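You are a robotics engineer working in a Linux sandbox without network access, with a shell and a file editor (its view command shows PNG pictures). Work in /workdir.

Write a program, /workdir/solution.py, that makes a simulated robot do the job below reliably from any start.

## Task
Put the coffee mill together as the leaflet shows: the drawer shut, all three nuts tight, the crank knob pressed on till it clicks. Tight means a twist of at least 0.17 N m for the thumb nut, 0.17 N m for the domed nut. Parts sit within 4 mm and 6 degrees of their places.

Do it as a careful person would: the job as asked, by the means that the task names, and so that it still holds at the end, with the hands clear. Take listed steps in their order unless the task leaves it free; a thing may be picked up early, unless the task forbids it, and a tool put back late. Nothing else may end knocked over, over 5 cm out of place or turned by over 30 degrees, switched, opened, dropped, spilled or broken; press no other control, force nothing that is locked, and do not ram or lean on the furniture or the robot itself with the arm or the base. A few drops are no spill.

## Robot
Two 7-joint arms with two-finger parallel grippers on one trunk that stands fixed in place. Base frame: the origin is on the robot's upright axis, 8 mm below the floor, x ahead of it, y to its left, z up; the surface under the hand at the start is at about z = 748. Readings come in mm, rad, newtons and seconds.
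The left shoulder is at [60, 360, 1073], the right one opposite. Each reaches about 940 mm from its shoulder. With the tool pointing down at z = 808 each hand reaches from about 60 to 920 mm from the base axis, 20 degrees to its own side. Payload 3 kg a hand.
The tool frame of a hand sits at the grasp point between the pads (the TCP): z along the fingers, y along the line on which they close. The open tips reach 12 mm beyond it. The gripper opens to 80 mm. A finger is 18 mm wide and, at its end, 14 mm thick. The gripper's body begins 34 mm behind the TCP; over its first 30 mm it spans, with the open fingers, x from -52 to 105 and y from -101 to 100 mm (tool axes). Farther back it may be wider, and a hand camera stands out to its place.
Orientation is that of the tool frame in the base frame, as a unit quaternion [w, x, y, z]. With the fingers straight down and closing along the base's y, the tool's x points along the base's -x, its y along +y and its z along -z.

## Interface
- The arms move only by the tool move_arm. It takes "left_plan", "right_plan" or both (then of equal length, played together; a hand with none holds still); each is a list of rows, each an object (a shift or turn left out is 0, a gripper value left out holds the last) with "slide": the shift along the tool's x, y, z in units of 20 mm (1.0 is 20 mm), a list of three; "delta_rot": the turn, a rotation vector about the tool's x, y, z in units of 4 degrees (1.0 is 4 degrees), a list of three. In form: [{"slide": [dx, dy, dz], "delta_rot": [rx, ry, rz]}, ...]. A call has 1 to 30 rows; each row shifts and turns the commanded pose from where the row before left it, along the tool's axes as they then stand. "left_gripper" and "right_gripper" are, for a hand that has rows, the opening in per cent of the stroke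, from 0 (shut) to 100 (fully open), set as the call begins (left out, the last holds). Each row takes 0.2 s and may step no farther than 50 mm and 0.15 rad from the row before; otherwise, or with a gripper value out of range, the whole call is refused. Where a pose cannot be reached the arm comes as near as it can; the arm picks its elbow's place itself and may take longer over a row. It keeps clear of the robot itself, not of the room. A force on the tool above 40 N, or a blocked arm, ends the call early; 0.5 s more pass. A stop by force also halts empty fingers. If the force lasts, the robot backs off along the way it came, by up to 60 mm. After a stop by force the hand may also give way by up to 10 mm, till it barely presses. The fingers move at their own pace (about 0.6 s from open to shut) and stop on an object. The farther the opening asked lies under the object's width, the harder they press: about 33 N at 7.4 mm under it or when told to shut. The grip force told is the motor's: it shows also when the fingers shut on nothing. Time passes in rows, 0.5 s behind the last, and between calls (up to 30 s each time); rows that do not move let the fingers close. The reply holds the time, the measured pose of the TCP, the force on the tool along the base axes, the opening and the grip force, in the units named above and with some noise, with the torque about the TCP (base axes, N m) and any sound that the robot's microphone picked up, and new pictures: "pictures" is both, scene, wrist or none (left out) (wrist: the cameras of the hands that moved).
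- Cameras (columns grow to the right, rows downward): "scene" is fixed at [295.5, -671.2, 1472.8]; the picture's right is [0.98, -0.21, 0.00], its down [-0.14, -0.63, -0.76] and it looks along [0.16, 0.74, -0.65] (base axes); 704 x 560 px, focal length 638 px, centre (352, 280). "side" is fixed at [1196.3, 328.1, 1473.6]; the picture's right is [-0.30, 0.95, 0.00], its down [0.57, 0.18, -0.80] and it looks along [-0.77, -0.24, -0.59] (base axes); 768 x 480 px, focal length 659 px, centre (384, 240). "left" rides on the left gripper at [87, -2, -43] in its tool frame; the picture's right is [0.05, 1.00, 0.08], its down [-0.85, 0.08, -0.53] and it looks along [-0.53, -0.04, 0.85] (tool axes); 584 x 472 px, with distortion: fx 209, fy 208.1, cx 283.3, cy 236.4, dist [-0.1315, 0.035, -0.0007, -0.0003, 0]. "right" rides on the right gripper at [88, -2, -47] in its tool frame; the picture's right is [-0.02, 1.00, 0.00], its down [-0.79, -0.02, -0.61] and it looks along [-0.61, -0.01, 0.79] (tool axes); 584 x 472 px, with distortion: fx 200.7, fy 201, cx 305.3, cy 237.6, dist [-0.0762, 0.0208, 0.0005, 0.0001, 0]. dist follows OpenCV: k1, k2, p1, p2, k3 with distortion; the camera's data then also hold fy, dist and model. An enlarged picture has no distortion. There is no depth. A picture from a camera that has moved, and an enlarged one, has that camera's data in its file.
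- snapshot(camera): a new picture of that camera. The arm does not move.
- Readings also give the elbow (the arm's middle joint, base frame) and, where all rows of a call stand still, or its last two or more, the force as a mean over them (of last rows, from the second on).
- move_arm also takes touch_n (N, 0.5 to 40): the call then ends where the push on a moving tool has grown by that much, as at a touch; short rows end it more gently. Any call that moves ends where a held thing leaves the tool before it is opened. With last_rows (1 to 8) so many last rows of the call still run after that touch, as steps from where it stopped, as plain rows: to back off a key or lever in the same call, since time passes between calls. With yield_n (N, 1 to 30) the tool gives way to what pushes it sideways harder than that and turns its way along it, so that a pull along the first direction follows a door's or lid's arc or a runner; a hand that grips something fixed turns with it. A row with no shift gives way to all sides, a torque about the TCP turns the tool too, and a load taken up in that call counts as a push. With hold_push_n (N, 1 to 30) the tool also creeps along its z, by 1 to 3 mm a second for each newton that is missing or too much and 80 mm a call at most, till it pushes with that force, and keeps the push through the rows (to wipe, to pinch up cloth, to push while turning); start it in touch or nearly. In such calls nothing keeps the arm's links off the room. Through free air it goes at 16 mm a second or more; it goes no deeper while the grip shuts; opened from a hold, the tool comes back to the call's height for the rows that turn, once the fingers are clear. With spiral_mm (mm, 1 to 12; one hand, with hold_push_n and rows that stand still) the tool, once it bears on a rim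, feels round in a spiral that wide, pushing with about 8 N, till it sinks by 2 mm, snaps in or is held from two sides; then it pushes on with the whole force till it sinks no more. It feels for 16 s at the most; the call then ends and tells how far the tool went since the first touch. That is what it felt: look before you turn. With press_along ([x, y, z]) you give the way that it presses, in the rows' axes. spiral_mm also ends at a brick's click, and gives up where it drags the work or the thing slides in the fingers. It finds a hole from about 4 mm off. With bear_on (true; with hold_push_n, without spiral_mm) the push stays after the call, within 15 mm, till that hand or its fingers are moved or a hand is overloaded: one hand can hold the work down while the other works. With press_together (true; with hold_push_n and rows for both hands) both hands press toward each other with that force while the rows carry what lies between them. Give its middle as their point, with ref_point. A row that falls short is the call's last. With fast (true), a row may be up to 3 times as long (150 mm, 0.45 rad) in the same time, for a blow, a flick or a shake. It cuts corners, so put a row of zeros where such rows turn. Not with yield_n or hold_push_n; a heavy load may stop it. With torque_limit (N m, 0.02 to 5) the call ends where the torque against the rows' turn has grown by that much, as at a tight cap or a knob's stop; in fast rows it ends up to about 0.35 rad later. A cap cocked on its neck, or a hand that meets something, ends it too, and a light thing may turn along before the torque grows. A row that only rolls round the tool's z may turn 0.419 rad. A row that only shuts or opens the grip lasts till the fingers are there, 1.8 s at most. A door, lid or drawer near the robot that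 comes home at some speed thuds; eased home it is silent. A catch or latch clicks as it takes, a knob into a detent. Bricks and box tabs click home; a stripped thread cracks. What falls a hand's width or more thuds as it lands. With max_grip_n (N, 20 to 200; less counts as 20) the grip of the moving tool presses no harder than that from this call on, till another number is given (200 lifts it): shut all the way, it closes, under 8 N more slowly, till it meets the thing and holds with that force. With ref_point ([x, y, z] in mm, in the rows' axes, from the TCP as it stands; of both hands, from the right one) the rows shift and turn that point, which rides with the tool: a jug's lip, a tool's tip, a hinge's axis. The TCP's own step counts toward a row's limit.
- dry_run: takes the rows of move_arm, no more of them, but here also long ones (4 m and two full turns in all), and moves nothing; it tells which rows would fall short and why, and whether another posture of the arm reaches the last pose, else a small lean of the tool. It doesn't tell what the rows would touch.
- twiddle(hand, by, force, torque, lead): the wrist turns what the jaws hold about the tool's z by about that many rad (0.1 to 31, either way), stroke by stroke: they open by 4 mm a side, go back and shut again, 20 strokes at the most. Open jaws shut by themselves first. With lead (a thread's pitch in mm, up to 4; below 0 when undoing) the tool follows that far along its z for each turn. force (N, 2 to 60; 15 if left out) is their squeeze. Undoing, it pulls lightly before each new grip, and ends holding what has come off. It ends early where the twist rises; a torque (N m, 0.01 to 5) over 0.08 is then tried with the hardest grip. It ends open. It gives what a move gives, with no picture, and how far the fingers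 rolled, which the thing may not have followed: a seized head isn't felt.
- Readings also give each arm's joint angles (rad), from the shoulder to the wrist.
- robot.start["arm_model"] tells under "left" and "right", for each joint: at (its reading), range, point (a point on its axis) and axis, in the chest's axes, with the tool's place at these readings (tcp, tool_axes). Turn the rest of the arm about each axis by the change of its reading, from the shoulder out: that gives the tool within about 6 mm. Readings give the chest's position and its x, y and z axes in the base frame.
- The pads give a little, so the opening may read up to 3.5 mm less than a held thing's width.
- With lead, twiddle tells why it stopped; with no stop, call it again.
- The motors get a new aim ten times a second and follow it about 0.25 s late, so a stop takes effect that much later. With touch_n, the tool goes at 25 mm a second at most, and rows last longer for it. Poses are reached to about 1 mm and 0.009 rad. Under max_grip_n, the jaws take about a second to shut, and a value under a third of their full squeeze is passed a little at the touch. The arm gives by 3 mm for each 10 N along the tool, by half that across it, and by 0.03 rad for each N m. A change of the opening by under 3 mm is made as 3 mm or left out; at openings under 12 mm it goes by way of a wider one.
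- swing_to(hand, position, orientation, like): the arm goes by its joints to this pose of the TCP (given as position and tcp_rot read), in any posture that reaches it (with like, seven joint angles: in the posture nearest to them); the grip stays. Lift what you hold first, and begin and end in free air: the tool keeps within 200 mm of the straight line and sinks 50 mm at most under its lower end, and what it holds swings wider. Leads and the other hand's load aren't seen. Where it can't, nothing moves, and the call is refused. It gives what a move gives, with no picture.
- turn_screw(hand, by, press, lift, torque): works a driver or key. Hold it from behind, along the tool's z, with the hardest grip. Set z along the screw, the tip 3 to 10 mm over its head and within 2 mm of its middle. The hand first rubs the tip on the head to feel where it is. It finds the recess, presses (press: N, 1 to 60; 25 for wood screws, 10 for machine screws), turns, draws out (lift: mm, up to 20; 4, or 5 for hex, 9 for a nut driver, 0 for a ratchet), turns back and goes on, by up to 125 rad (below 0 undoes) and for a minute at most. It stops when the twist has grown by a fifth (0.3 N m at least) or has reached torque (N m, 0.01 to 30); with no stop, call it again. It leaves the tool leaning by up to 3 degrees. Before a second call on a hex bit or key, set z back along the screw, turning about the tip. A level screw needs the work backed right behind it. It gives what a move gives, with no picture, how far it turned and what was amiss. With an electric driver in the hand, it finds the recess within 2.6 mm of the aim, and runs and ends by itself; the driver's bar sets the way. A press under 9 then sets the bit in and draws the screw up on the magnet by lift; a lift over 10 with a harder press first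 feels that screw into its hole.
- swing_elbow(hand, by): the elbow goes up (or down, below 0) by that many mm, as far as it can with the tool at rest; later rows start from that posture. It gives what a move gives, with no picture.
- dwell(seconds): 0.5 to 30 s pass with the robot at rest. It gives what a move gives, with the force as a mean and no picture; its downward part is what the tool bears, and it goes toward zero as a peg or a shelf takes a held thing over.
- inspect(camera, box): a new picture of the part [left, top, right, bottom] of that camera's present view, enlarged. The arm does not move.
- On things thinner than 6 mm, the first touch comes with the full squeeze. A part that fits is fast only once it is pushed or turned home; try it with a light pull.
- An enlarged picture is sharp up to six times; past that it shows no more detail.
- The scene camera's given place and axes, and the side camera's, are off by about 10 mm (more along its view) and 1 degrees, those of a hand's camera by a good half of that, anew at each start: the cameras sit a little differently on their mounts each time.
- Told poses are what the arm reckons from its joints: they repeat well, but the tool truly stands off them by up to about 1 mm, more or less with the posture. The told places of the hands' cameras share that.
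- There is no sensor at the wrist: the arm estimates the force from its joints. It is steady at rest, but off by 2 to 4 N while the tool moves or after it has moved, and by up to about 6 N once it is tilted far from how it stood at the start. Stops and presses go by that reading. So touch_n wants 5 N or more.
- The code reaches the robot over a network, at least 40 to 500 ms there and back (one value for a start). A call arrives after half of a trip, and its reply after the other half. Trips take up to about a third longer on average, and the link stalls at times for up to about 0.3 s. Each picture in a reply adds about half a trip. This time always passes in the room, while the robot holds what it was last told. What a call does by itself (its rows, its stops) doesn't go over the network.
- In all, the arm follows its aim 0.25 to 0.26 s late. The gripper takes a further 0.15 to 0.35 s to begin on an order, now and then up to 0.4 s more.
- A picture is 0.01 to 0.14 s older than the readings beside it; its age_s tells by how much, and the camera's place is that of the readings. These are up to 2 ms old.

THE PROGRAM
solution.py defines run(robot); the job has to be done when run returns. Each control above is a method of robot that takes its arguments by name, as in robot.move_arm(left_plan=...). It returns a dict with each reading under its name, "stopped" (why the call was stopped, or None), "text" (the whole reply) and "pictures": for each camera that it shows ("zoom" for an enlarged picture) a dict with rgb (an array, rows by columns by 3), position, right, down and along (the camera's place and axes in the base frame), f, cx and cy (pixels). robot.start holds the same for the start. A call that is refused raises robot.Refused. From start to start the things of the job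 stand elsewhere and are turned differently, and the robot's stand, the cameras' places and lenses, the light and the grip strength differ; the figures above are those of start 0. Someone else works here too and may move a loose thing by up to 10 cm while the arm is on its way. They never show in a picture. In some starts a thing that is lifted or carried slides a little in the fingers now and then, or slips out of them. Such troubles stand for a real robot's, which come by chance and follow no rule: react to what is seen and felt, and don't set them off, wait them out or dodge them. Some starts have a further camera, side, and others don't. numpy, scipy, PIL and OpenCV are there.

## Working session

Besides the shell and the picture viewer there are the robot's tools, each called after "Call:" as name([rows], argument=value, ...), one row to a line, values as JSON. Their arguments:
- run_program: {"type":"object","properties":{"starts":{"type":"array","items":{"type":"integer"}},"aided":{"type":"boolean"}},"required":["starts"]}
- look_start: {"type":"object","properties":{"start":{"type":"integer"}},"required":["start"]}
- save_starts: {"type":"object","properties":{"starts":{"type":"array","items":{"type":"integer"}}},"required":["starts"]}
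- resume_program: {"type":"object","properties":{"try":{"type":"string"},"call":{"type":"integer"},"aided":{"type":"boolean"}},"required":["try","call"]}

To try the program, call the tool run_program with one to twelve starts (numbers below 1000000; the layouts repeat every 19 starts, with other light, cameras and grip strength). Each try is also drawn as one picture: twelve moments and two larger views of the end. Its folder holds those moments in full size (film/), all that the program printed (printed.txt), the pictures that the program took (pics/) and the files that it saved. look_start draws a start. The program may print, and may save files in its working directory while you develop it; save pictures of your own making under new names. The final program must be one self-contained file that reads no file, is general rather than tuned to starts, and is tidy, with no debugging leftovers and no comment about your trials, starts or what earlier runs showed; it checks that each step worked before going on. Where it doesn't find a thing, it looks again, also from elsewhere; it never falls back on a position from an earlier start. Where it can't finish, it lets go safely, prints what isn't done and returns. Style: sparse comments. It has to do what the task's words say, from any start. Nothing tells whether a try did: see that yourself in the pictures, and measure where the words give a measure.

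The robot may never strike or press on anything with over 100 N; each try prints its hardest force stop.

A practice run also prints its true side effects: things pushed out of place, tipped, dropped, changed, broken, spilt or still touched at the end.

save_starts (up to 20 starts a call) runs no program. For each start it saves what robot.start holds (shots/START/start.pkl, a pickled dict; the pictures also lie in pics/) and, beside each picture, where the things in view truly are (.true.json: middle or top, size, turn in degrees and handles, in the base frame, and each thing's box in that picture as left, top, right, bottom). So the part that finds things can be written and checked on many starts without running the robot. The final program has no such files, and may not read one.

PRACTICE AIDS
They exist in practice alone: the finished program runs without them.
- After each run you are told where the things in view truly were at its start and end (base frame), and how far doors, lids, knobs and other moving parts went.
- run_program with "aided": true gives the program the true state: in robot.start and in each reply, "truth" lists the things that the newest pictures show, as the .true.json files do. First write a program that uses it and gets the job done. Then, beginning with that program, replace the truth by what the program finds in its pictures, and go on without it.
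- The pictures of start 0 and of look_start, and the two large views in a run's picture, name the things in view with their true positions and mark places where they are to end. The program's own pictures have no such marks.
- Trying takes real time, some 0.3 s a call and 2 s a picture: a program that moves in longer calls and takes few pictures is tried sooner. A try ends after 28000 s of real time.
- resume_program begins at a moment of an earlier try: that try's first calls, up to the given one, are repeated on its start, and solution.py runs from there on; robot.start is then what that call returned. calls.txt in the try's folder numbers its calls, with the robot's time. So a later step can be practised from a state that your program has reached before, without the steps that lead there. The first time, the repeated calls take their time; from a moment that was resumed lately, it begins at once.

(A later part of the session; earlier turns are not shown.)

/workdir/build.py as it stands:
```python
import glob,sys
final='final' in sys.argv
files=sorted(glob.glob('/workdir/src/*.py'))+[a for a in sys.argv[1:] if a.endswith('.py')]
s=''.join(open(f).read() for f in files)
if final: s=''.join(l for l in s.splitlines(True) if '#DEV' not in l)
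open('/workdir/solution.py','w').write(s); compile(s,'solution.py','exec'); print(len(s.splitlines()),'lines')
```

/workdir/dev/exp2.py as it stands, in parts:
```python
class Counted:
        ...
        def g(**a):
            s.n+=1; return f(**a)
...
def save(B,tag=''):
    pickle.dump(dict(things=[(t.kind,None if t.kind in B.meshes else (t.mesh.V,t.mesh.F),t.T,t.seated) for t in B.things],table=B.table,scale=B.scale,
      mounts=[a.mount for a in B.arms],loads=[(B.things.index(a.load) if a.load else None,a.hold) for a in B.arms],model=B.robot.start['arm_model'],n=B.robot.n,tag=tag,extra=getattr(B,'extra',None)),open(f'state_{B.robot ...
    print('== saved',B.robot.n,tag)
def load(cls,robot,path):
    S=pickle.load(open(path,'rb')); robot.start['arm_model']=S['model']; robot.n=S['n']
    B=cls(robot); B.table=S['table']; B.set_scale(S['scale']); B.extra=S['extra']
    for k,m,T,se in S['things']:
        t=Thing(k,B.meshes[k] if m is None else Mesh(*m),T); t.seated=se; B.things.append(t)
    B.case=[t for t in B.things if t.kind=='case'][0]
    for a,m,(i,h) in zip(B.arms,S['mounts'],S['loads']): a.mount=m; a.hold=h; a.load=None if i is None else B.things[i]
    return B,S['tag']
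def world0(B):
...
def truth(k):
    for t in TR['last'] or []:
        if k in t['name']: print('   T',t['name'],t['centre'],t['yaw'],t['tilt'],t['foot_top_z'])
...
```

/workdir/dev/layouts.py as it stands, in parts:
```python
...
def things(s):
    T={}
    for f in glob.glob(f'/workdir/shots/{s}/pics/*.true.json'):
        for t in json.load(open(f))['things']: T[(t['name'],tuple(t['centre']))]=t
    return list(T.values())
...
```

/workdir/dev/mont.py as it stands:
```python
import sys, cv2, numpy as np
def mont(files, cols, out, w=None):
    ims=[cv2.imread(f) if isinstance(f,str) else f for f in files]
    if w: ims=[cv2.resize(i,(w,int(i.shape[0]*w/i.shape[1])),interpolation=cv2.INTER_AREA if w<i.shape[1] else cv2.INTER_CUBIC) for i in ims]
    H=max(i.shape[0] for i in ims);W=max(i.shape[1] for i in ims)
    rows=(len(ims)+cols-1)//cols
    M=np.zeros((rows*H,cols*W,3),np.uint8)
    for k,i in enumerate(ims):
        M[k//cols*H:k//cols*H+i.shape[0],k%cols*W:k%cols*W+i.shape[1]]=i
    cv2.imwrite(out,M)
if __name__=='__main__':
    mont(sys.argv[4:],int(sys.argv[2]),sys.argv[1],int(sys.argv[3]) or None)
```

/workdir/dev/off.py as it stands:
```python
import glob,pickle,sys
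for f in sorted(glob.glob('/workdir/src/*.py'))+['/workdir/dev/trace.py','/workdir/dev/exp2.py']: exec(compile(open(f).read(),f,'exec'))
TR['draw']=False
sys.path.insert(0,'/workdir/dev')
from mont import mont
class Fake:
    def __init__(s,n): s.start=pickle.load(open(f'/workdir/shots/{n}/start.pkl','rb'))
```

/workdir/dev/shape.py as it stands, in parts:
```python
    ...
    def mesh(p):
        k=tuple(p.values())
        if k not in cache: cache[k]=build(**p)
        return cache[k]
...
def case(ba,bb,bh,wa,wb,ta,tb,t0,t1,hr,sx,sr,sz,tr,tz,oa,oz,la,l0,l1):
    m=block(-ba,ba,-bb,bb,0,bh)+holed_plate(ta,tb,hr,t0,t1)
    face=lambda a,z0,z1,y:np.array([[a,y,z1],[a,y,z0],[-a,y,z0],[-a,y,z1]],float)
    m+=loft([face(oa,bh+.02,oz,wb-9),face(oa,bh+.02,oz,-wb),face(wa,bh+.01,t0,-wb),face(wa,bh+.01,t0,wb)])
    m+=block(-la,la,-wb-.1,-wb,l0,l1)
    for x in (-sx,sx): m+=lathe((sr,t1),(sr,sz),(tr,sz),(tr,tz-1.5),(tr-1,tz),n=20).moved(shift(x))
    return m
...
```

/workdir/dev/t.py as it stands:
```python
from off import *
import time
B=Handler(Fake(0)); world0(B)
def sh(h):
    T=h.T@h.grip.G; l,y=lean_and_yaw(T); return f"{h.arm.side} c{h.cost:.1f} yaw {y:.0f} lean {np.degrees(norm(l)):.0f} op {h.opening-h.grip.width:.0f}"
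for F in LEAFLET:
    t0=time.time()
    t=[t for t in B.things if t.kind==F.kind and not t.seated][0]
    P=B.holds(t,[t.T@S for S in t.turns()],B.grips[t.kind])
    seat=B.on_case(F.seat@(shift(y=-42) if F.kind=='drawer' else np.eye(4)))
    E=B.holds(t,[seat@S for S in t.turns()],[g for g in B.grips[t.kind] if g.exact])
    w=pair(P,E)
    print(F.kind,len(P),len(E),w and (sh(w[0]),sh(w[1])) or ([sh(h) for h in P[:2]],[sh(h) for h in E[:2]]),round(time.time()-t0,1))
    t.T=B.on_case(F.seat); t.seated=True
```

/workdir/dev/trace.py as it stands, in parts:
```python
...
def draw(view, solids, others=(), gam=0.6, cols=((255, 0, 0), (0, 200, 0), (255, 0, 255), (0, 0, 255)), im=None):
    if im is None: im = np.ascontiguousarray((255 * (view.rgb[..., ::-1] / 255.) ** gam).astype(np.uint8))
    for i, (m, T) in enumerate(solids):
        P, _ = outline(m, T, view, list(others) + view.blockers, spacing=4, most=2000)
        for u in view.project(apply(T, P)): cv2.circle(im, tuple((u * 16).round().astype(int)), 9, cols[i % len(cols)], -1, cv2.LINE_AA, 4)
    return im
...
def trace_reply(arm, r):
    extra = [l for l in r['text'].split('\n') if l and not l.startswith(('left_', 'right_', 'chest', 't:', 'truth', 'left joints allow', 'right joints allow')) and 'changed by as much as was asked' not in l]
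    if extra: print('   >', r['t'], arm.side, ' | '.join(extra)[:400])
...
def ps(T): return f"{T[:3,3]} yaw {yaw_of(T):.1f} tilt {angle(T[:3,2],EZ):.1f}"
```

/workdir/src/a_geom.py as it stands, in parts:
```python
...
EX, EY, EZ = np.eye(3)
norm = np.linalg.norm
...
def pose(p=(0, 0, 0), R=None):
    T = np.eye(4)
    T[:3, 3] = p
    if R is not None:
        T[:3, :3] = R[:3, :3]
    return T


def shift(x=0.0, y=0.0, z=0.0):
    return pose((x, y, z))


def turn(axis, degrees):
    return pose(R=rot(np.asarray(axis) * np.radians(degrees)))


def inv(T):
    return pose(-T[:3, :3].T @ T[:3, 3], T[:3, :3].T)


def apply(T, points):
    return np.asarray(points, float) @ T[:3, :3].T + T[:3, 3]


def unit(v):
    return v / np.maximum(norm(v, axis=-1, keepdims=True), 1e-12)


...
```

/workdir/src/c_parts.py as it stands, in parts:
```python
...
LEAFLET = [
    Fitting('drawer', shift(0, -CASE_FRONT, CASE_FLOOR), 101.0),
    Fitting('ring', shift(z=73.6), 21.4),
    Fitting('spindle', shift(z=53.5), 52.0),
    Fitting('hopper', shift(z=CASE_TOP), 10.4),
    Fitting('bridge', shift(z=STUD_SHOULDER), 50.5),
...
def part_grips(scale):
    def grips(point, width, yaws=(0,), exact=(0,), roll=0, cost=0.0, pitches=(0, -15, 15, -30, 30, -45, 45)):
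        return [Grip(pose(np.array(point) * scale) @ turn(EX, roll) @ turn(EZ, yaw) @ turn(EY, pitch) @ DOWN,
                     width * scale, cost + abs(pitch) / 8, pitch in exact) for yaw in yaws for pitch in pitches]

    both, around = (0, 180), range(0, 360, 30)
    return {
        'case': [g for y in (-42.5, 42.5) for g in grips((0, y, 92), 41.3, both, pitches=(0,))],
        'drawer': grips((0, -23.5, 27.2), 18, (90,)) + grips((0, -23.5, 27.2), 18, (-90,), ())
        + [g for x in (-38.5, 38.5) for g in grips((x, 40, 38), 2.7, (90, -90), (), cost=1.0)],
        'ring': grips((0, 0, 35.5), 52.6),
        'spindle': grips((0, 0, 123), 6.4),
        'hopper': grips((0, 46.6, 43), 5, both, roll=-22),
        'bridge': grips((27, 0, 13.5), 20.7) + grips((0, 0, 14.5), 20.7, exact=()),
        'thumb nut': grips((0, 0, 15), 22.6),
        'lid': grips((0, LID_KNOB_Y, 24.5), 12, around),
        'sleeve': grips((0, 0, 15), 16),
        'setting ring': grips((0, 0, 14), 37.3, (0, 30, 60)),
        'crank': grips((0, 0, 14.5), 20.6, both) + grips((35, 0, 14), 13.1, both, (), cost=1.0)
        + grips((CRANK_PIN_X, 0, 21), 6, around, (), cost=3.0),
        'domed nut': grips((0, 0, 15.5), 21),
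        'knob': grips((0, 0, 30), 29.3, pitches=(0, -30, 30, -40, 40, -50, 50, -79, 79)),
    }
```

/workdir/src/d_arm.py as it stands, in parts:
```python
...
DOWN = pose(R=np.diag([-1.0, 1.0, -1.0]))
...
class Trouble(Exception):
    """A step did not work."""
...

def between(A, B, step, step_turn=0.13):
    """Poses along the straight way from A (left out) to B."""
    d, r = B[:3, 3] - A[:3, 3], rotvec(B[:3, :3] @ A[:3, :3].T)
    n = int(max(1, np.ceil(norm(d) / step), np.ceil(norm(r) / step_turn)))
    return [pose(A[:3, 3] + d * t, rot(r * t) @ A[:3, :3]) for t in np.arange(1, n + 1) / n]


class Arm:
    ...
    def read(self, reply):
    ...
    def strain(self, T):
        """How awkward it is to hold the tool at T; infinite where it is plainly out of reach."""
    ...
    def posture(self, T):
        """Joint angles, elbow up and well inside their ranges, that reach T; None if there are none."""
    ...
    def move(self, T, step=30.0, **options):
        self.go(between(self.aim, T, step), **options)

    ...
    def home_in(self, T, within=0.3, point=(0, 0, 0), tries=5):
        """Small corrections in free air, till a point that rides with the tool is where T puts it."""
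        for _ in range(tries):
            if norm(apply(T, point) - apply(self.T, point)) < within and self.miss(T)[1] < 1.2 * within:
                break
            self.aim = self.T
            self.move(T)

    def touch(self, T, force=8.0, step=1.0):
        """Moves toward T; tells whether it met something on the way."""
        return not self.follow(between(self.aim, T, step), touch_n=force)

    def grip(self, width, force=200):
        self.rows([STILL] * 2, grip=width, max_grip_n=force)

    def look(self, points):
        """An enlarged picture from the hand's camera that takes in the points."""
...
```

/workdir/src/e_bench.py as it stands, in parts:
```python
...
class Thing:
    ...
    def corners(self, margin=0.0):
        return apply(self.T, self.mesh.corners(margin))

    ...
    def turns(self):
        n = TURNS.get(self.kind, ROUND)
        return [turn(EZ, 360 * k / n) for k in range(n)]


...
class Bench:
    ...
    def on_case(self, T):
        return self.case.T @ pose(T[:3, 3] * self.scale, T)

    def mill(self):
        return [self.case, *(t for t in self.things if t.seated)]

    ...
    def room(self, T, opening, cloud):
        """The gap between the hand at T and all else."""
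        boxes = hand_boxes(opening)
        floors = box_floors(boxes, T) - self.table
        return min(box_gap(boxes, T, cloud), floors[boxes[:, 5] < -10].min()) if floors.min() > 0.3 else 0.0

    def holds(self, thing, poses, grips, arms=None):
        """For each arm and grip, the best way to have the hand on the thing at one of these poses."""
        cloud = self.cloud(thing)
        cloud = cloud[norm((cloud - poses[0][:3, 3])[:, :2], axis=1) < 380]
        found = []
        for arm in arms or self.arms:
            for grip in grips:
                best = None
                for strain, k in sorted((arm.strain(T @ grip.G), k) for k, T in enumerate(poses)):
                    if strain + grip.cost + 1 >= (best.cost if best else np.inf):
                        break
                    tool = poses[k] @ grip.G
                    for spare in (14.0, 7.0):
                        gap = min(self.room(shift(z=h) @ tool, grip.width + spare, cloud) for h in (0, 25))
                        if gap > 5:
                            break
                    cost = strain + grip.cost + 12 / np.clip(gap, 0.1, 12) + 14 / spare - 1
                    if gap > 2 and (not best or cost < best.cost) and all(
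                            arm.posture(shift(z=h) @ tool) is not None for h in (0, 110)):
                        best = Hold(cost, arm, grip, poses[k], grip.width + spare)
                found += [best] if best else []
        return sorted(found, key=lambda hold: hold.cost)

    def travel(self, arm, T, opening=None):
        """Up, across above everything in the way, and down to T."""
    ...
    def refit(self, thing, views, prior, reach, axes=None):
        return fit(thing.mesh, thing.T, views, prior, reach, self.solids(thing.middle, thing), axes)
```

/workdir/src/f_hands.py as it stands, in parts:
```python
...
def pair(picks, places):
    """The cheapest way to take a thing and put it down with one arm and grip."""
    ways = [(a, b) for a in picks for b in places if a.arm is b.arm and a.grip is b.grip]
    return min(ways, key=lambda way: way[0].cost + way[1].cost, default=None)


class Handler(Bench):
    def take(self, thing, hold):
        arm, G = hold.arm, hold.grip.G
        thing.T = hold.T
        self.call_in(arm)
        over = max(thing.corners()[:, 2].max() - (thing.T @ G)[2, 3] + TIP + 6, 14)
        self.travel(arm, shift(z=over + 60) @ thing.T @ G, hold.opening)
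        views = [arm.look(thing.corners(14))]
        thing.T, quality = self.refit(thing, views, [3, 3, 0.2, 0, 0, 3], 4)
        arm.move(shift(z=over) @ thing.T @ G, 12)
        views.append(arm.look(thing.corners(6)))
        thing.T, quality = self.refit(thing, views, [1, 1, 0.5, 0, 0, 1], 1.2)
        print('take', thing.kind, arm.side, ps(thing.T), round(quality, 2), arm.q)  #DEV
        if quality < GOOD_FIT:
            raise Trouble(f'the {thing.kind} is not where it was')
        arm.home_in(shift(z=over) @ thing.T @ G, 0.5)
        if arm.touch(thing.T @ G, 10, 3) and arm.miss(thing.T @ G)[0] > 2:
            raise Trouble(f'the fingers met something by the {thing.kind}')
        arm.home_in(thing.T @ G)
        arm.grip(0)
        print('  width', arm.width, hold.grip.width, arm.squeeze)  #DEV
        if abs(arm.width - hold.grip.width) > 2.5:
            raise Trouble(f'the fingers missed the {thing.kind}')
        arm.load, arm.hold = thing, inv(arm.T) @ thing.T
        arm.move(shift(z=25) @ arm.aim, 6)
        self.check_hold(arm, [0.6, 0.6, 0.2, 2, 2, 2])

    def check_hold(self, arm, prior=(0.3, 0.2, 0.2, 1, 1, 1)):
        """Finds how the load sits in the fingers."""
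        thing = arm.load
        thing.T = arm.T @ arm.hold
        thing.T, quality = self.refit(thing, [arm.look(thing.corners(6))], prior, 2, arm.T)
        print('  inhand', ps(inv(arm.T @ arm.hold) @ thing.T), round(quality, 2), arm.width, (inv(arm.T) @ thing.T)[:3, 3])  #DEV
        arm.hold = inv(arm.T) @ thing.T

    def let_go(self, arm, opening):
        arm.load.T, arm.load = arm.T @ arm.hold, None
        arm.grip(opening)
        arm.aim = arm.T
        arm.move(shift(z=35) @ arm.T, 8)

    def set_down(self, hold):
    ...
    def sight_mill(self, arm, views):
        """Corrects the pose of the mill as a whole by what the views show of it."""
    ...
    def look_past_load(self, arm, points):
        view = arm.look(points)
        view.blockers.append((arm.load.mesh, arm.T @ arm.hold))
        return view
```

```bash
cd /workdir && python3 - <<'E'
p='src/e_bench.py'; s=open(p).read()
s=s.replace('''                    for spare in (14.0, 7.0):
                        gap = min(self.room(shift(z=h) @ tool, grip.width + spare, cloud) for h in (0, 25))
                        if gap > 5:
                            break
''','''                    for spare in (14.0, 7.0):
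                        low, *high = (self.room(shift(z=h) @ tool, grip.width + spare, cloud) for h in (0, 4, 25))
                        gap = min(high) if low > 0.8 else 0.0
                        if gap > 4.5:
                            break
''')
open(p,'w').write(s)
p='src/c_parts.py'; s=open(p).read()
s=s.replace("grips((0, 46.6, 43), 5, both, roll=-22)","grips((0, 44.8, 35.5), 4.6, both, roll=-33)")
open(p,'w').write(s)
E
cat >> src/f_hands.py <<'E'

    def spots(self, thing):
        """Free places on the table, the handiest first."""
        cloud = self.cloud(thing)
        grid = np.mgrid[330:720:15, -360:620:15].reshape(2, -1).T.astype(float)
        hull = cv2.convexHull(self.ground.astype(np.float32))
        size = np.ptp(thing.mesh.V, axis=0).max() * 0.62
        inside = np.array([cv2.pointPolygonTest(hull, tuple(p), True) for p in grid])
        free = cKDTree(cloud[:, :2]).query(grid)[0] - size
        tall = cKDTree(cloud[cloud[:, 2] > self.table + 55, :2]).query(grid)[0]
        spans = np.array([norm(grid - arm.shoulder[:2], axis=1) for arm in self.arms])
        cost = (40 / np.clip(free, 1, 40) + 300 / np.clip(tall, 1, 150) + norm(grid - thing.middle[:2], axis=1) / 400
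                + np.clip(spans.max(0) - 700, 0, 60) / 40 + np.maximum(400 - spans.min(0), 0) / 40)
        found = []
        for k in np.argsort(cost):
            if free[k] > 8 and inside[k] > size and all(norm(grid[k] - p) > 70 for p in found):
                found.append(grid[k])
        return found[:10]

    def standing(self, thing, spot):
        """The poses of a thing that stands upright with its middle at the spot."""
        middle = thing.mesh.corners().mean(0) * [1, 1, 0]
        return [shift(*spot, self.table) @ turn(EZ, yaw) @ pose(-middle) for yaw in range(0, 360, 15)]

    def detour(self, thing, picks, places):
        """A way to put the thing where it can be taken with a grip that suits its place."""
        for spot in self.spots(thing):
            poses = self.standing(thing, spot)
            ways = []
            for T in poses[:len(poses) // len(thing.turns()):2]:
                like = [T @ S for S in thing.turns()]
                first = pair(picks, [h for a in picks[:8] for h in self.holds(thing, like, [a.grip], [a.arm])])
                then = first and pair([h for b in places for h in self.holds(thing, like, [b.grip], [b.arm])], places)
                ways += [first + then] if then else []
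            if ways:
                return min(ways, key=lambda way: sum(h.cost for h in way))[:2]
        raise Trouble(f'found no way to take the {thing.kind}')

    def fetch(self, thing, goal):
        """Takes the thing with a grip from which it can be put at the goal."""
        for _ in range(3):
            grips = self.grips[thing.kind]
            places = self.holds(thing, [goal @ S for S in thing.turns()], [g for g in grips if g.exact])
            picks = self.holds(thing, [thing.T @ S for S in thing.turns()], grips)
            way = pair(picks, places)
            if way:
                self.take(thing, way[0])
                return way[1]
            pick, place = self.detour(thing, picks, places)
            self.take(thing, pick)
            self.set_down(place)
            thing.T = place.T
        raise Trouble(f'found no way to take the {thing.kind}')
E
cat > dev/steps.py <<'E'
RES=None
if RES: B,tag=load(Handler,robot,RES); i0=tag+1
else: B=Handler(robot); world0(B); i0=0
B.ground=np.array([[290,-300],[290,520],[750,520],[750,-300.]])
NAME={'ring':'burr ring','spindle':'burr spindle','crank':'crank arm'}
def mate(F,force=8):
    t=[t for t in B.things if t.kind==F.kind and not t.seated][0]
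    dr=F.kind=='drawer'; way=-EY if dr else EZ
    seat=F.seat@shift(y=-42*dr); depth=F.depth-42*dr
    h=B.fetch(t,B.on_case(seat)); A=h.arm; S=inv(B.on_case(seat))@h.T
    goal=lambda: B.on_case(seat)@S
    up=lambda d,z=0: shift(z=z)@B.on_case(pose(way*d)@seat)@S@inv(A.hold)
    B.travel(A,up(depth+10,50))
    top=lambda: np.vstack([m.cloud() for m in B.mill()])
    pts=lambda: (lambda P:P[P[:,2]>B.table+(0 if dr else 90)][::20])(top())
    V=[B.look_past_load(A,pts())]; B.sight_mill(A,V)
    A.move(up(depth+6),10); V.append(B.look_past_load(A,pts())); B.sight_mill(A,V)
    B.check_hold(A)
    A.move(up(depth+2),3); A.home_in(up(depth+2),.25,A.hold[:3,3]); print(' hover',ps(inv(goal())@A.T@A.hold),A.force)
    v=A.look(apply(A.T@A.hold,t.mesh.corners(10))); cv2.imwrite(f'hover_{robot.n}.jpg',draw(v,[(t.mesh,A.T@A.hold)]+[m.solid for m in B.mill()],[(t.mesh,A.T@A.hold)]+[m.solid for m in B.mill()])[::-1,::-1])
    hit=A.touch(up(max(depth-6,-2)),force) or A.touch(up(-2),force,2)
    print('mate',F.kind,hit,ps(inv(goal())@A.T@A.hold),A.force,A.torque)
    return t,h,A,goal()
def done(t,h,A,goal):
    B.let_go(A,h.opening); t.T=goal
    V=[A.look(t.corners(20))]; A.move(shift(z=60)@A.aim); V.append(A.look(t.corners(20)))
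    T2,q=B.refit(t,V,[1,1,3,2,2,5],3); print(' seated',ps(inv(goal)@T2),round(q,2)); truth(NAME.get(t.kind,t.kind)); t.seated=True
for i,F in list(enumerate(LEAFLET))[i0:5]:
    t,h,A,goal=mate(F)
    if norm((A.T@A.hold-goal)[:3,3])>5: print('NOT IN'); break
    if F.kind=='drawer':
        B.let_go(A,h.opening); t.T=goal
        P=lambda d: B.on_case(F.seat@shift(0,-27.6-d,23.8))@turn(EZ,-90)@turn(EY,45)@DOWN@shift(-7,0,-11)
        print(A.strain(P(0)),A.posture(P(0)),A.posture(P(50)),B.room(P(0),0,B.cloud(t)))
        P=lambda d: B.on_case(F.seat@shift(0,-27.6-d,27))@turn(EZ,90)@turn(EY,-28)@DOWN@shift(8.7,0,-10)
        print(A.strain(P(0)),A.posture(P(0)),A.posture(P(50)),B.room(P(0),0,B.cloud(t)))
        B.travel(A,P(52),0); 
        print(A.touch(P(-4),10,2),ps(inv(P(0))@A.T),(A.T-P(0))[:3,3],A.force)
        A.move(P(10),4); A.move(shift(z=30)@P(30),10)
        t.T=B.on_case(F.seat); V=[A.look(t.corners(20))]; truth('drawer'); truth('case'); B.sight_mill(A,V)
        T2,q=B.refit(t,V,[3,3,1,1,1,1],3); print(' seated',ps(inv(B.on_case(F.seat))@T2),round(q,2)); t.seated=True
    else: done(t,h,A,goal)
    save(B,i)
E
cd dev && python3 t.py | sed -n 2,5p; cat > t2.py <<'E'
from off import *
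B=Handler(Fake(0)); world0(B); F=LEAFLET[0]; t=B.things[1]
for A in B.arms:
  for pitch in (40,45,50):
    P=lambda d: B.on_case(F.seat@shift(0,-27.6-d,23.8))@turn(EZ,-90)@turn(EY,pitch)@DOWN@shift(-7,0,-11)
    print(pitch,A.strain(P(0)),A.posture(P(0)),A.posture(P(50)),B.room(P(0),0,B.cloud(t)))
  for pitch in (20,24,28,32):
    P=lambda d: B.on_case(F.seat@shift(0,-27.6-d,27))@turn(EZ,90)@turn(EY,-pitch)@DOWN@shift(8.7,0,-10)
    print(-pitch,A.strain(P(0)),A.posture(P(0)),A.posture(P(50)),B.room(P(0),0,B.cloud(t)),B.room(P(0),0,B.case.cloud()),B.room(P(52),0,B.cloud(t)))
E
python3 t2.py
```

```text
ring 6 2 ('left c1.0 yaw -30 lean 0 op 14', 'left c2.0 yaw -57 lean 0 op 14') 0.2
spindle 10 2 ('left c1.0 yaw -15 lean 0 op 14', 'left c1.0 yaw -87 lean 0 op 14') 0.0
hopper 12 4 ('right c1.0 yaw 120 lean 33 op 14', 'right c1.3 yaw 93 lean 33 op 14') 0.9
bridge 22 2 ('right c1.6 yaw 64 lean 0 op 14', 'right c3.7 yaw 93 lean 0 op 7') 0.2
40 0.6541083580324589 [ 0.72  0.32 -0.09  2.55 -2.19  0.49 -0.32] [ 0.8   0.26 -0.07  2.66 -2.13  0.55 -0.28] 4.391383891297541
45 0.6056449917421559 [ 0.76  0.32 -0.08  2.58 -2.22  0.6  -0.25] [ 0.85  0.27 -0.06  2.68 -2.15  0.66 -0.21] 0.21033494399567942
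50 0.554841227908889 [ 0.8   0.34 -0.08  2.6  -2.24  0.72 -0.19] [ 0.9   0.29 -0.06  2.7  -2.15  0.77 -0.15] 0.0
-20 0.6228908758314904 None None 0.474476319340674 0.474476319340674 22.29576758826601
-24 0.6767009544131646 None None 3.3632318401635217 3.3632318401635217 19.21638872728104
-28 0.7317158912869196 None None 6.6249915540070745 6.6249915540070745 16.011017796612126
-32 0.7856970337578748 None None 9.867440012900966 10.582612798881199 12.723292045649588
40 0.2937782163636358 [ 1.08  0.61 -0.1   2.05 -1.49  0.5  -0.82] [ 1.16  0.56 -0.09  2.14 -1.48  0.54 -0.74] 4.391383891297541
45 0.27419652580084963 [ 1.11  0.62 -0.1   2.05 -1.6   0.57 -0.7 ] [ 1.19  0.57 -0.09  2.14 -1.57  0.62 -0.64] 0.21033494399567942
50 0.2568598748840713 [ 1.14  0.63 -0.1   2.05 -1.67  0.66 -0.61] [ 1.22  0.58 -0.09  2.14 -1.64  0.7  -0.56] 0.0
-20 1.0376873719904314 [ 0.98  0.58 -0.06  2.08 -0.76  0.34  1.59] [ 1.05  0.53 -0.07  2.17 -0.83  0.34  1.73] 0.474476319340674 0.474476319340674 22.29576758826601
-24 1.08536859420653 [ 1.    0.59 -0.08  2.08 -0.94  0.35  1.77] None 3.3632318401635217 3.3632318401635217 19.21638872728104
-28 1.134227165034284 None None 6.6249915540070745 6.6249915540070745 16.011017796612126
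-32 1.1838686574606634 None None 9.867440012900966 10.582612798881199 12.723292045649588
```

```bash
cd /workdir && python3 - <<'E'
p='dev/steps.py'; s=open(p).read()
a=s.index("        P=lambda d"); b=s.index("        B.travel(A,P(52),0)")
s=s[:a]+"        P=lambda d: B.on_case(F.seat@shift(0,-27.6-d,23.8))@turn(EZ,-90)@turn(EY,39)@DOWN@shift(-7,0,-11)\n"+s[b:]
open(p,'w').write(s)
p='dev/trace.py'; s=open(p).read()
s=s.replace("'truth', 'left joints","'truth', 'stops so far', 'left joints")
open(p,'w').write(s)
E
python3 build.py dev/trace.py dev/exp2.py
```

```text
989 lines
```

Call:
run_program(starts=[0], aided=true)

```text
start 0: the program crashed; ended at 242 s after 135 calls; force stops 0; side effects: the hand isn't clear of wj mill hopper; picture: runs/009_start0/film.png
truly, at the start (base frame, mm): mill case middle [518.0, 129.0, 829.0], turned -87.0 degrees; grounds drawer middle [349.0, 480.0, 771.0], turned 56.0 degrees; burr ring middle [494.0, 494.0, 764.0], turned -21.0 degrees; burr spindle middle [474.0, 357.0, 818.0], turned 75.0 degrees; bean hopper middle [331.0, 234.0, 771.0], turned -78.0 degrees; bridge bar middle [586.0, -109.0, 765.0], turned -116.0 degrees; half lid middle [371.0, -138.0, 760.0], turned -104.0 degrees; half lid middle [730.0, -178.0, 760.0], turned -74.0 degrees; spacer sleeve middle [336.0, -11.0, 754.0], turned 142.0 degrees; setting ring middle [647.0, 134.0, 752.0], turned -1.0 degrees; crank arm middle [301.0, 41.0, 760.0], turned -98.0 degrees; thumb nut middle [667.0, 73.0, 754.0], turned 68.0 degrees; thumb nut middle [616.0, -193.0, 754.0], turned 39.0 degrees; domed nut middle [665.0, -218.0, 757.0], turned 74.0 degrees; crank knob middle [476.0, -273.0, 762.0], turned -137.0 degrees; parts rest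 middle [563.0, -98.0, 754.0], turned -116.0 degrees
truly, at the end (base frame, mm): mill case middle [520.0, 129.0, 829.0], turned -87.0 degrees; grounds drawer middle [499.0, 128.0, 783.0], turned -87.0 degrees; burr ring middle [520.0, 129.0, 838.0], turned -48.0 degrees; burr spindle middle [520.0, 129.0, 872.0], turned 3.0 degrees; bean hopper middle [333.0, 235.0, 771.0], turned -78.0 degrees; bridge bar middle [586.0, -109.0, 765.0], turned -116.0 degrees; half lid middle [371.0, -138.0, 760.0], turned -104.0 degrees; half lid middle [730.0, -178.0, 760.0], turned -74.0 degrees; spacer sleeve middle [336.0, -11.0, 754.0], turned 142.0 degrees; setting ring middle [647.0, 134.0, 752.0], turned -1.0 degrees; crank arm middle [301.0, 41.0, 760.0], turned -98.0 degrees; thumb nut middle [667.0, 73.0, 754.0], turned 68.0 degrees; thumb nut middle [616.0, -193.0, 754.0], turned 39.0 degrees; domed nut middle [665.0, -218.0, 757.0], turned 74.0 degrees; crank knob middle [476.0, -273.0, 762.0], turned -137.0 degrees; spindle holder middle [489.0, 286.0, 759.0], turned -61.0 degrees
lt 0.4 [-2.54 -0.94 -0.49] [-1.8 -1.2 -2.3]
   T grounds drawer [499.0, 128.0, 783.0] -87.0 0 [759.0, 806.0]
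   T mill case [520.0, 129.0, 829.0] -87.0 0 [748.0, 910.0]
  mill [-0.64  2.64 -0.49] yaw -0.2 tilt 0.0 0.64
 seated [-0.03 -0.92  0.56] yaw 0.2 tilt 0.1 0.72
== saved 59 0
take ring left [493.75 494.1  748.07] yaw -30.1 tilt 0.0 0.7 [-0.13  0.31 -0.14  2.53  0.14  0.3  -0.93]
  width 52.2 52.6 32.9
  inhand [ 0.01 -0.17  0.19] yaw 0.0 tilt 0.3 0.66 52.2 [ 0.48 -0.06 35.74]
  mill [ 0.71 -0.32  0.1 ] yaw 0.1 tilt 0.0 0.71
  mill [ 0.09 -0.07 -0.02] yaw -0.0 tilt 0.0 0.72
  inhand [ 0.1  -0.27 -0.04] yaw -0.1 tilt 0.0 0.72 52.2 [ 0.38 -0.33 35.78]
 hover [-0.05 -0.16 23.37] yaw 0.2 tilt 0.2 [-0.8 -1.  -2.4]
mate ring True [-0.14  0.02  1.07] yaw 0.2 tilt 0.1 [-0.5 -2.1  1.2] [0.15 0.1  0.31]
 seated [-0.05  0.03  1.27] yaw -0.9 tilt 0.3 0.75
   T burr ring [520.0, 129.0, 838.0] -48.0 0 [822.0, 855.0]
== saved 91 1
take spindle left [473.54 356.87 747.74] yaw -14.9 tilt 0.0 0.68 [ 0.02 -0.09 -0.01  2.68 -0.01  0.55 -0.25]
  width 6.4 6.4 32.6
  inhand [ 0.27  0.06 -0.03] yaw -0.3 tilt 0.2 0.71 6.4 [ -0.12   0.08 123.19]
  mill [ 0.09 -0.22  0.38] yaw 0.0 tilt 0.0 0.7
  mill [0.02 0.   0.18] yaw 0.0 tilt 0.0 0.72
  inhand [ 0.09  0.03 -0.03] yaw 0.0 tilt 0.2 0.7 6.4 [ -0.21   0.11 123.22]
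 hover [ 0.7   0.53 54.08] yaw 0.1 tilt 0.2 [-1.  -3.1 -1.3]
mate spindle False [0.53 0.46 0.37] yaw 0.1 tilt 0.1 [-1.5 -1.   4.8] [-0.02  0.01  0.27]
 seated [0.14 0.09 0.99] yaw -0.5 tilt 0.2 0.7
   T burr spindle [520.0, 129.0, 872.0] 3.0 0 [802.0, 942.0]
== saved 126 2
take hopper right [330.57 233.59 747.48] yaw 119.7 tilt 0.0 0.71 [ 1.3   0.56 -0.15  2.06 -1.36  0.27  0.39]
Traceback (most recent call last):
  File "solution.py", line 989, in run
    exec(open('/workdir/dev/steps.py').read(),{**globals(),'robot':Counted(robot)})
    ~~~~^^^^^^^^^^^^^^^^^^^^^^^^^^^^^^^^^^^^^^^^^^^^^^^^^^^^^^^^^^^^^^^^^^^^^^^^^^^
  File "<string>", line 29, in <module>
  File "<string>", line 10, in mate
  File "solution.py", line 923, in fetch
    self.take(thing, way[0])
    ~~~~~~~~~^^^^^^^^^^^^^^^
  File "solution.py", line 830, in take
    raise Trouble(f'the fingers met something by the {thing.kind}')
<run_path>.Trouble: the fingers met something by the hopper
```

```bash
cd /workdir && cut -c1-300 runs/009_start0/printed.txt | head -22; tail -3 runs/009_start0/calls.txt; ls runs/009_start0 runs/009_start0/fit | tr '\n' ' '; python3 dev/mont.py v/a.png 3 584 runs/009_start0/hover* $(ls runs/009_start0/fit/*.jpg | tail -3)
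```

```text
take drawer left [379.15 459.94 747.05] yaw 56.6 tilt 0.0 0.59 [ 0.04  0.09 -0.27  2.87  0.11  0.18 -0.92]
  width 17.7 18.0 33.6
  inhand [ 0.15 -0.84 -0.19] yaw 0.2 tilt 1.1 0.5 17.7 [23.08  0.37 27.28]
  set down [-0.57 -0.68 -0.72] yaw 0.1 tilt 0.4
take drawer left [618.43 466.29 747.85] yaw 150.1 tilt 0.0 0.59 [-0.51  0.54  0.28  2.08 -0.28  0.55 -2.12]
  width 17.7 18.0 32.8
  inhand [ 0.04 -0.35  0.2 ] yaw -0.2 tilt 0.1 0.62 17.7 [-23.39  -0.24  26.81]
  mill [0. 0. 0.] yaw 0.0 tilt 0.0 0.0
  mill [0. 0. 0.] yaw 0.0 tilt 0.0 0.0
  inhand [-0.    0.09  0.18] yaw -0.3 tilt 0.1 0.6 17.7 [-23.48  -0.24  26.63]
 hover [  0.06 -60.84  -0.27] yaw 0.3 tilt 0.1 [ 0.6 -1.2 -1.7]
mate drawer False [-0.21  3.35 -0.77] yaw 0.3 tilt 0.1 [-0.2 -1.3 -1.8] [0.05 0.17 0.18]
True [-2.32  0.82 -1.24] yaw 0.5 tilt 0.4 [-2.54 -0.94 -0.49] [-1.8 -1.2 -2.3]
   T grounds drawer [499.0, 128.0, 783.0] -87.0 0 [759.0, 806.0]
   T mill case [520.0, 129.0, 829.0] -87.0 0 [748.0, 910.0]
  mill [-0.64  2.64 -0.49] yaw -0.2 tilt 0.0 0.64
 seated [-0.03 -0.92  0.56] yaw 0.2 tilt 0.1 0.72
== saved 59 0
take ring left [493.75 494.1  748.07] yaw -30.1 tilt 0.0 0.7 [-0.13  0.31 -0.14  2.53  0.14  0.3  -0.93]
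  width 52.2 52.6 32.9
  inhand [ 0.01 -0.17  0.19] yaw 0.0 tilt 0.3 0.66 52.2 [ 0.48 -0.06 35.74]
  mill [ 0.71 -0.32  0.1 ] yaw 0.1 tilt 0.0 0.71
133 239.0 s move_arm
134 240.1 s move_arm
135 241.6 s move_arm
runs/009_start0: calls.txt film film.png fit hover_119.jpg hover_49.jpg hover_84.jpg pics printed.txt solution.py state_126.pkl state_59.pkl state_91.pkl  runs/009_start0/fit: 001.jpg 002.jpg 003.jpg 004.jpg 005.jpg 006.jpg 007.jpg 008.jpg 009.jpg 010.jpg 011.jpg 012.jpg 013.jpg 014.jpg 015.jpg 016.jpg 017.jpg 018.jpg 019.jpg 020.jpg 021.jpg 022.jpg 023.jpg 024.jpg 025.jpg 026.jpg 027.jpg 028.jpg 029.jpg 030.jpg 031.jpg 032.jpg 033.jpg 034.jpg 035.jpg 036.jpg 037.jpg 
```

View /workdir/v/a.png

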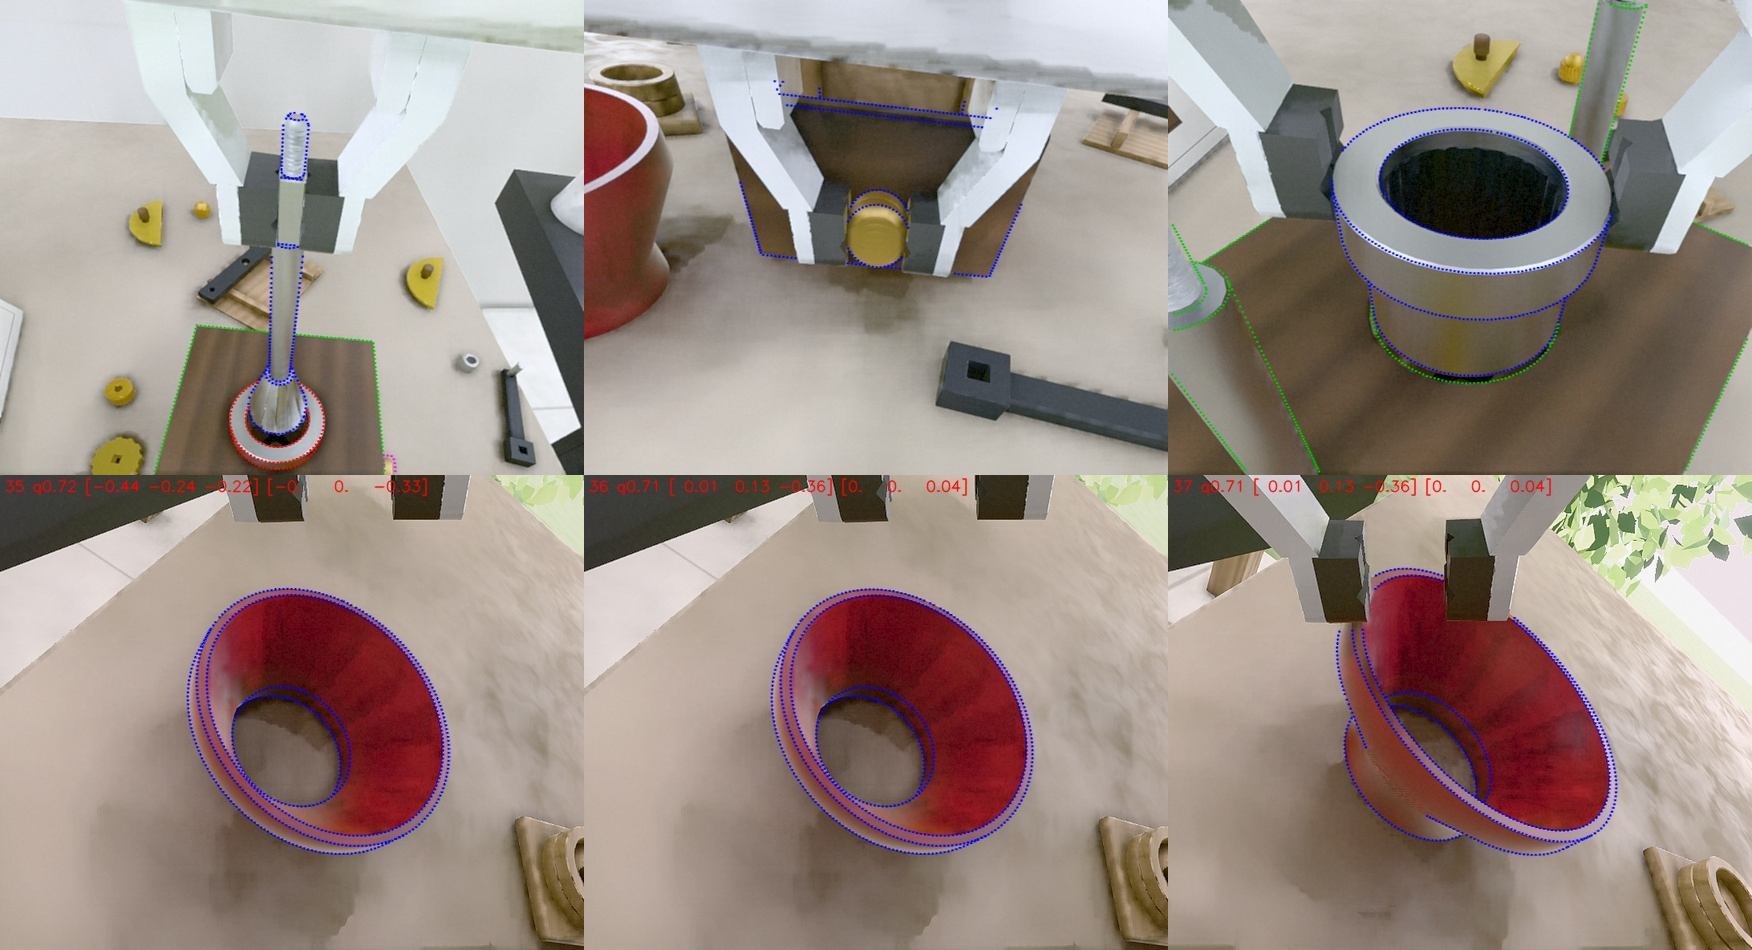

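```bash
cd /workdir && python3 - <<'E'
p='src/d_arm.py'; s=open(p).read()
s=s.replace('''def between(A''','''def drawn_back(T, way):
    """The tool's pose moved upward in the plane of the pads."""
    return pose(way * unit(EZ - T[2, 1] * T[:3, 1])) @ T


def between(A''')
open(p,'w').write(s)
p='src/e_bench.py'; s=open(p).read()
s=s.replace("self.room(shift(z=h) @ tool,","self.room(drawn_back(tool, h),")
open(p,'w').write(s)
p='src/f_hands.py'; s=open(p).read()
s=s.replace("shift(z=over + 60) @ thing.T @ G","shift(z=60) @ drawn_back(thing.T @ G, over)").replace("shift(z=over) @ thing.T @ G","drawn_back(thing.T @ G, over)")
s=s.replace("arm.move(shift(z=35) @ arm.T, 8)","arm.move(drawn_back(arm.T, 35), 8)")
open(p,'w').write(s)
p='src/c_parts.py'; s=open(p).read()
s=s.replace("shift(z=73.6), 21.4","shift(z=74.5), 20.5").replace("shift(z=53.5)","shift(z=54.2)")
open(p,'w').write(s)
p='dev/steps.py'; s=open(p).read()
s=s.replace("RES=None","RES='/workdir/runs/009_start0/state_126.pkl'")
open(p,'w').write(s)
E
python3 build.py dev/trace.py dev/exp2.py
```

```text
994 lines
```

Call:
resume_program(try="009_start0", call=126, aided=true)

```text
start 0: the program ran to its end; ended at 318 s after 64 calls; force stops 0; side effects: wj mill bridge is still touched; picture: runs/010_start0/film.png
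truly, at the start (base frame, mm): mill case middle [518.0, 129.0, 829.0], turned -87.0 degrees; grounds drawer middle [349.0, 480.0, 771.0], turned 56.0 degrees; burr ring middle [494.0, 494.0, 764.0], turned -21.0 degrees; burr spindle middle [474.0, 357.0, 818.0], turned 75.0 degrees; bean hopper middle [331.0, 234.0, 771.0], turned -78.0 degrees; bridge bar middle [586.0, -109.0, 765.0], turned -116.0 degrees; half lid middle [371.0, -138.0, 760.0], turned -104.0 degrees; half lid middle [730.0, -178.0, 760.0], turned -74.0 degrees; spacer sleeve middle [336.0, -11.0, 754.0], turned 142.0 degrees; setting ring middle [647.0, 134.0, 752.0], turned -1.0 degrees; crank arm middle [301.0, 41.0, 760.0], turned -98.0 degrees; thumb nut middle [667.0, 73.0, 754.0], turned 68.0 degrees; thumb nut middle [616.0, -193.0, 754.0], turned 39.0 degrees; domed nut middle [665.0, -218.0, 757.0], turned 74.0 degrees; crank knob middle [476.0, -273.0, 762.0], turned -137.0 degrees; parts rest middle [563.0, -98.0, 754.0], turned -116.0 degrees
truly, at the end (base frame, mm): mill case middle [520.0, 129.0, 829.0], turned -87.0 degrees; grounds drawer middle [499.0, 128.0, 783.0], turned -87.0 degrees; burr ring middle [520.0, 129.0, 838.0], turned -48.0 degrees; burr spindle middle [520.0, 129.0, 872.0], turned 3.0 degrees; bean hopper middle [520.0, 129.0, 867.0], turned -105.0 degrees; bridge bar middle [520.0, 130.0, 916.0], turned -87.0 degrees; half lid middle [371.0, -138.0, 760.0], turned -104.0 degrees; half lid middle [730.0, -178.0, 760.0], turned -74.0 degrees; spacer sleeve middle [336.0, -11.0, 754.0], turned 142.0 degrees; setting ring middle [647.0, 134.0, 752.0], turned -1.0 degrees; crank arm middle [301.0, 41.0, 760.0], turned -98.0 degrees; thumb nut middle [667.0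, 73.0, 754.0], turned 68.0 degrees; thumb nut middle [616.0, -193.0, 754.0], turned 39.0 degrees; domed nut middle [665.0, -218.0, 757.0], turned 74.0 degrees; crank knob middle [476.0, -273.0, 762.0], turned -137.0 degrees; spindle holder middle [489.0, 286.0, 759.0], turned -61.0 degrees
   > 222.3 left 2.96 times; it has an f, cx and cy of its own
   > 222.3 right 2.96 times; it has an f, cx and cy of its own
take hopper right [330.48 233.46 747.45] yaw 120.2 tilt 0.0 0.7 [ 1.25  0.55 -0.08  2.09 -1.45  0.3   0.48]
  width 4.9 4.6 32.6
  inhand [ 0.19  0.56 -0.38] yaw -0.2 tilt 1.1 0.76 4.9 [ -0.46 -17.16  54.78]
  mill [ 0.12 -0.29 -0.  ] yaw -0.1 tilt 0.0 0.66
  mill [-0.02  0.01 -0.04] yaw -0.0 tilt 0.0 0.68
  inhand [ 0.06  0.45 -0.67] yaw -0.0 tilt 0.4 0.74 4.9 [ -0.52 -16.4   55.07]
 hover [-0.53 -0.06 11.95] yaw -0.2 tilt 0.3 [-1.2  1.6 -2.5]
mate hopper False [ 0.12  0.55 -0.47] yaw -0.3 tilt 0.2 [-1.9  1.8  0.9] [-0.32 -0.19 -0.22]
 seated [ 0.69  0.51 -0.36] yaw 0.6 tilt 0.2 0.75
   T bean hopper [520.0, 129.0, 867.0] -105.0 0 [843.0, 890.0]
== saved 162 3
take bridge right [ 585.8  -109.03  761.16] yaw 63.7 tilt 0.0 0.77 [ 0.47  0.62  0.    1.99 -0.01  0.54 -0.63]
  width 20.3 20.7 32.9
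  inhand [-0.17  0.26 -0.21] yaw -0.0 tilt 1.0 0.75 20.3 [27.27  0.22 13.7 ]
  mill [-0.49 -0.39  0.01] yaw 0.2 tilt 0.0 0.65
  mill [ 0.04 -0.02  0.06] yaw 0.1 tilt 0.0 0.69
  inhand [ 0.37  0.1  -0.03] yaw 0.1 tilt 0.3 0.76 20.3 [26.91  0.32 13.73]
 hover [ 0.99 -0.09 52.98] yaw -0.3 tilt 0.2 [-0.7  1.8 -2.3]
mate bridge True [ 0.38  0.02 21.22] yaw -0.3 tilt 0.2 [-1.6  0.8  0. ] [-0.09 -0.16 -0.06]
NOT IN
```

```bash
cd /workdir && tail -14 runs/010_start0/calls.txt; head -2 runs/010_start0/calls.txt; python3 dev/mont.py v/a.png 3 584 runs/010_start0/hover* $(ls runs/010_start0/fit/*.jpg | tail -6 | sed -n '1p;4p;5p;6p')
```

```text
177 300.5 s move_arm
178 300.8 s inspect
179 303.1 s move_arm
180 303.4 s inspect
181 303.8 s inspect
182 305.4 s move_arm
183 306.5 s move_arm
184 307.7 s move_arm
185 308.9 s move_arm
186 310.0 s move_arm
187 311.2 s move_arm
188 311.4 s inspect
189 314.1 s move_arm
190 318.0 s move_arm
1 4.8 s move_arm
2 7.5 s move_arm
```

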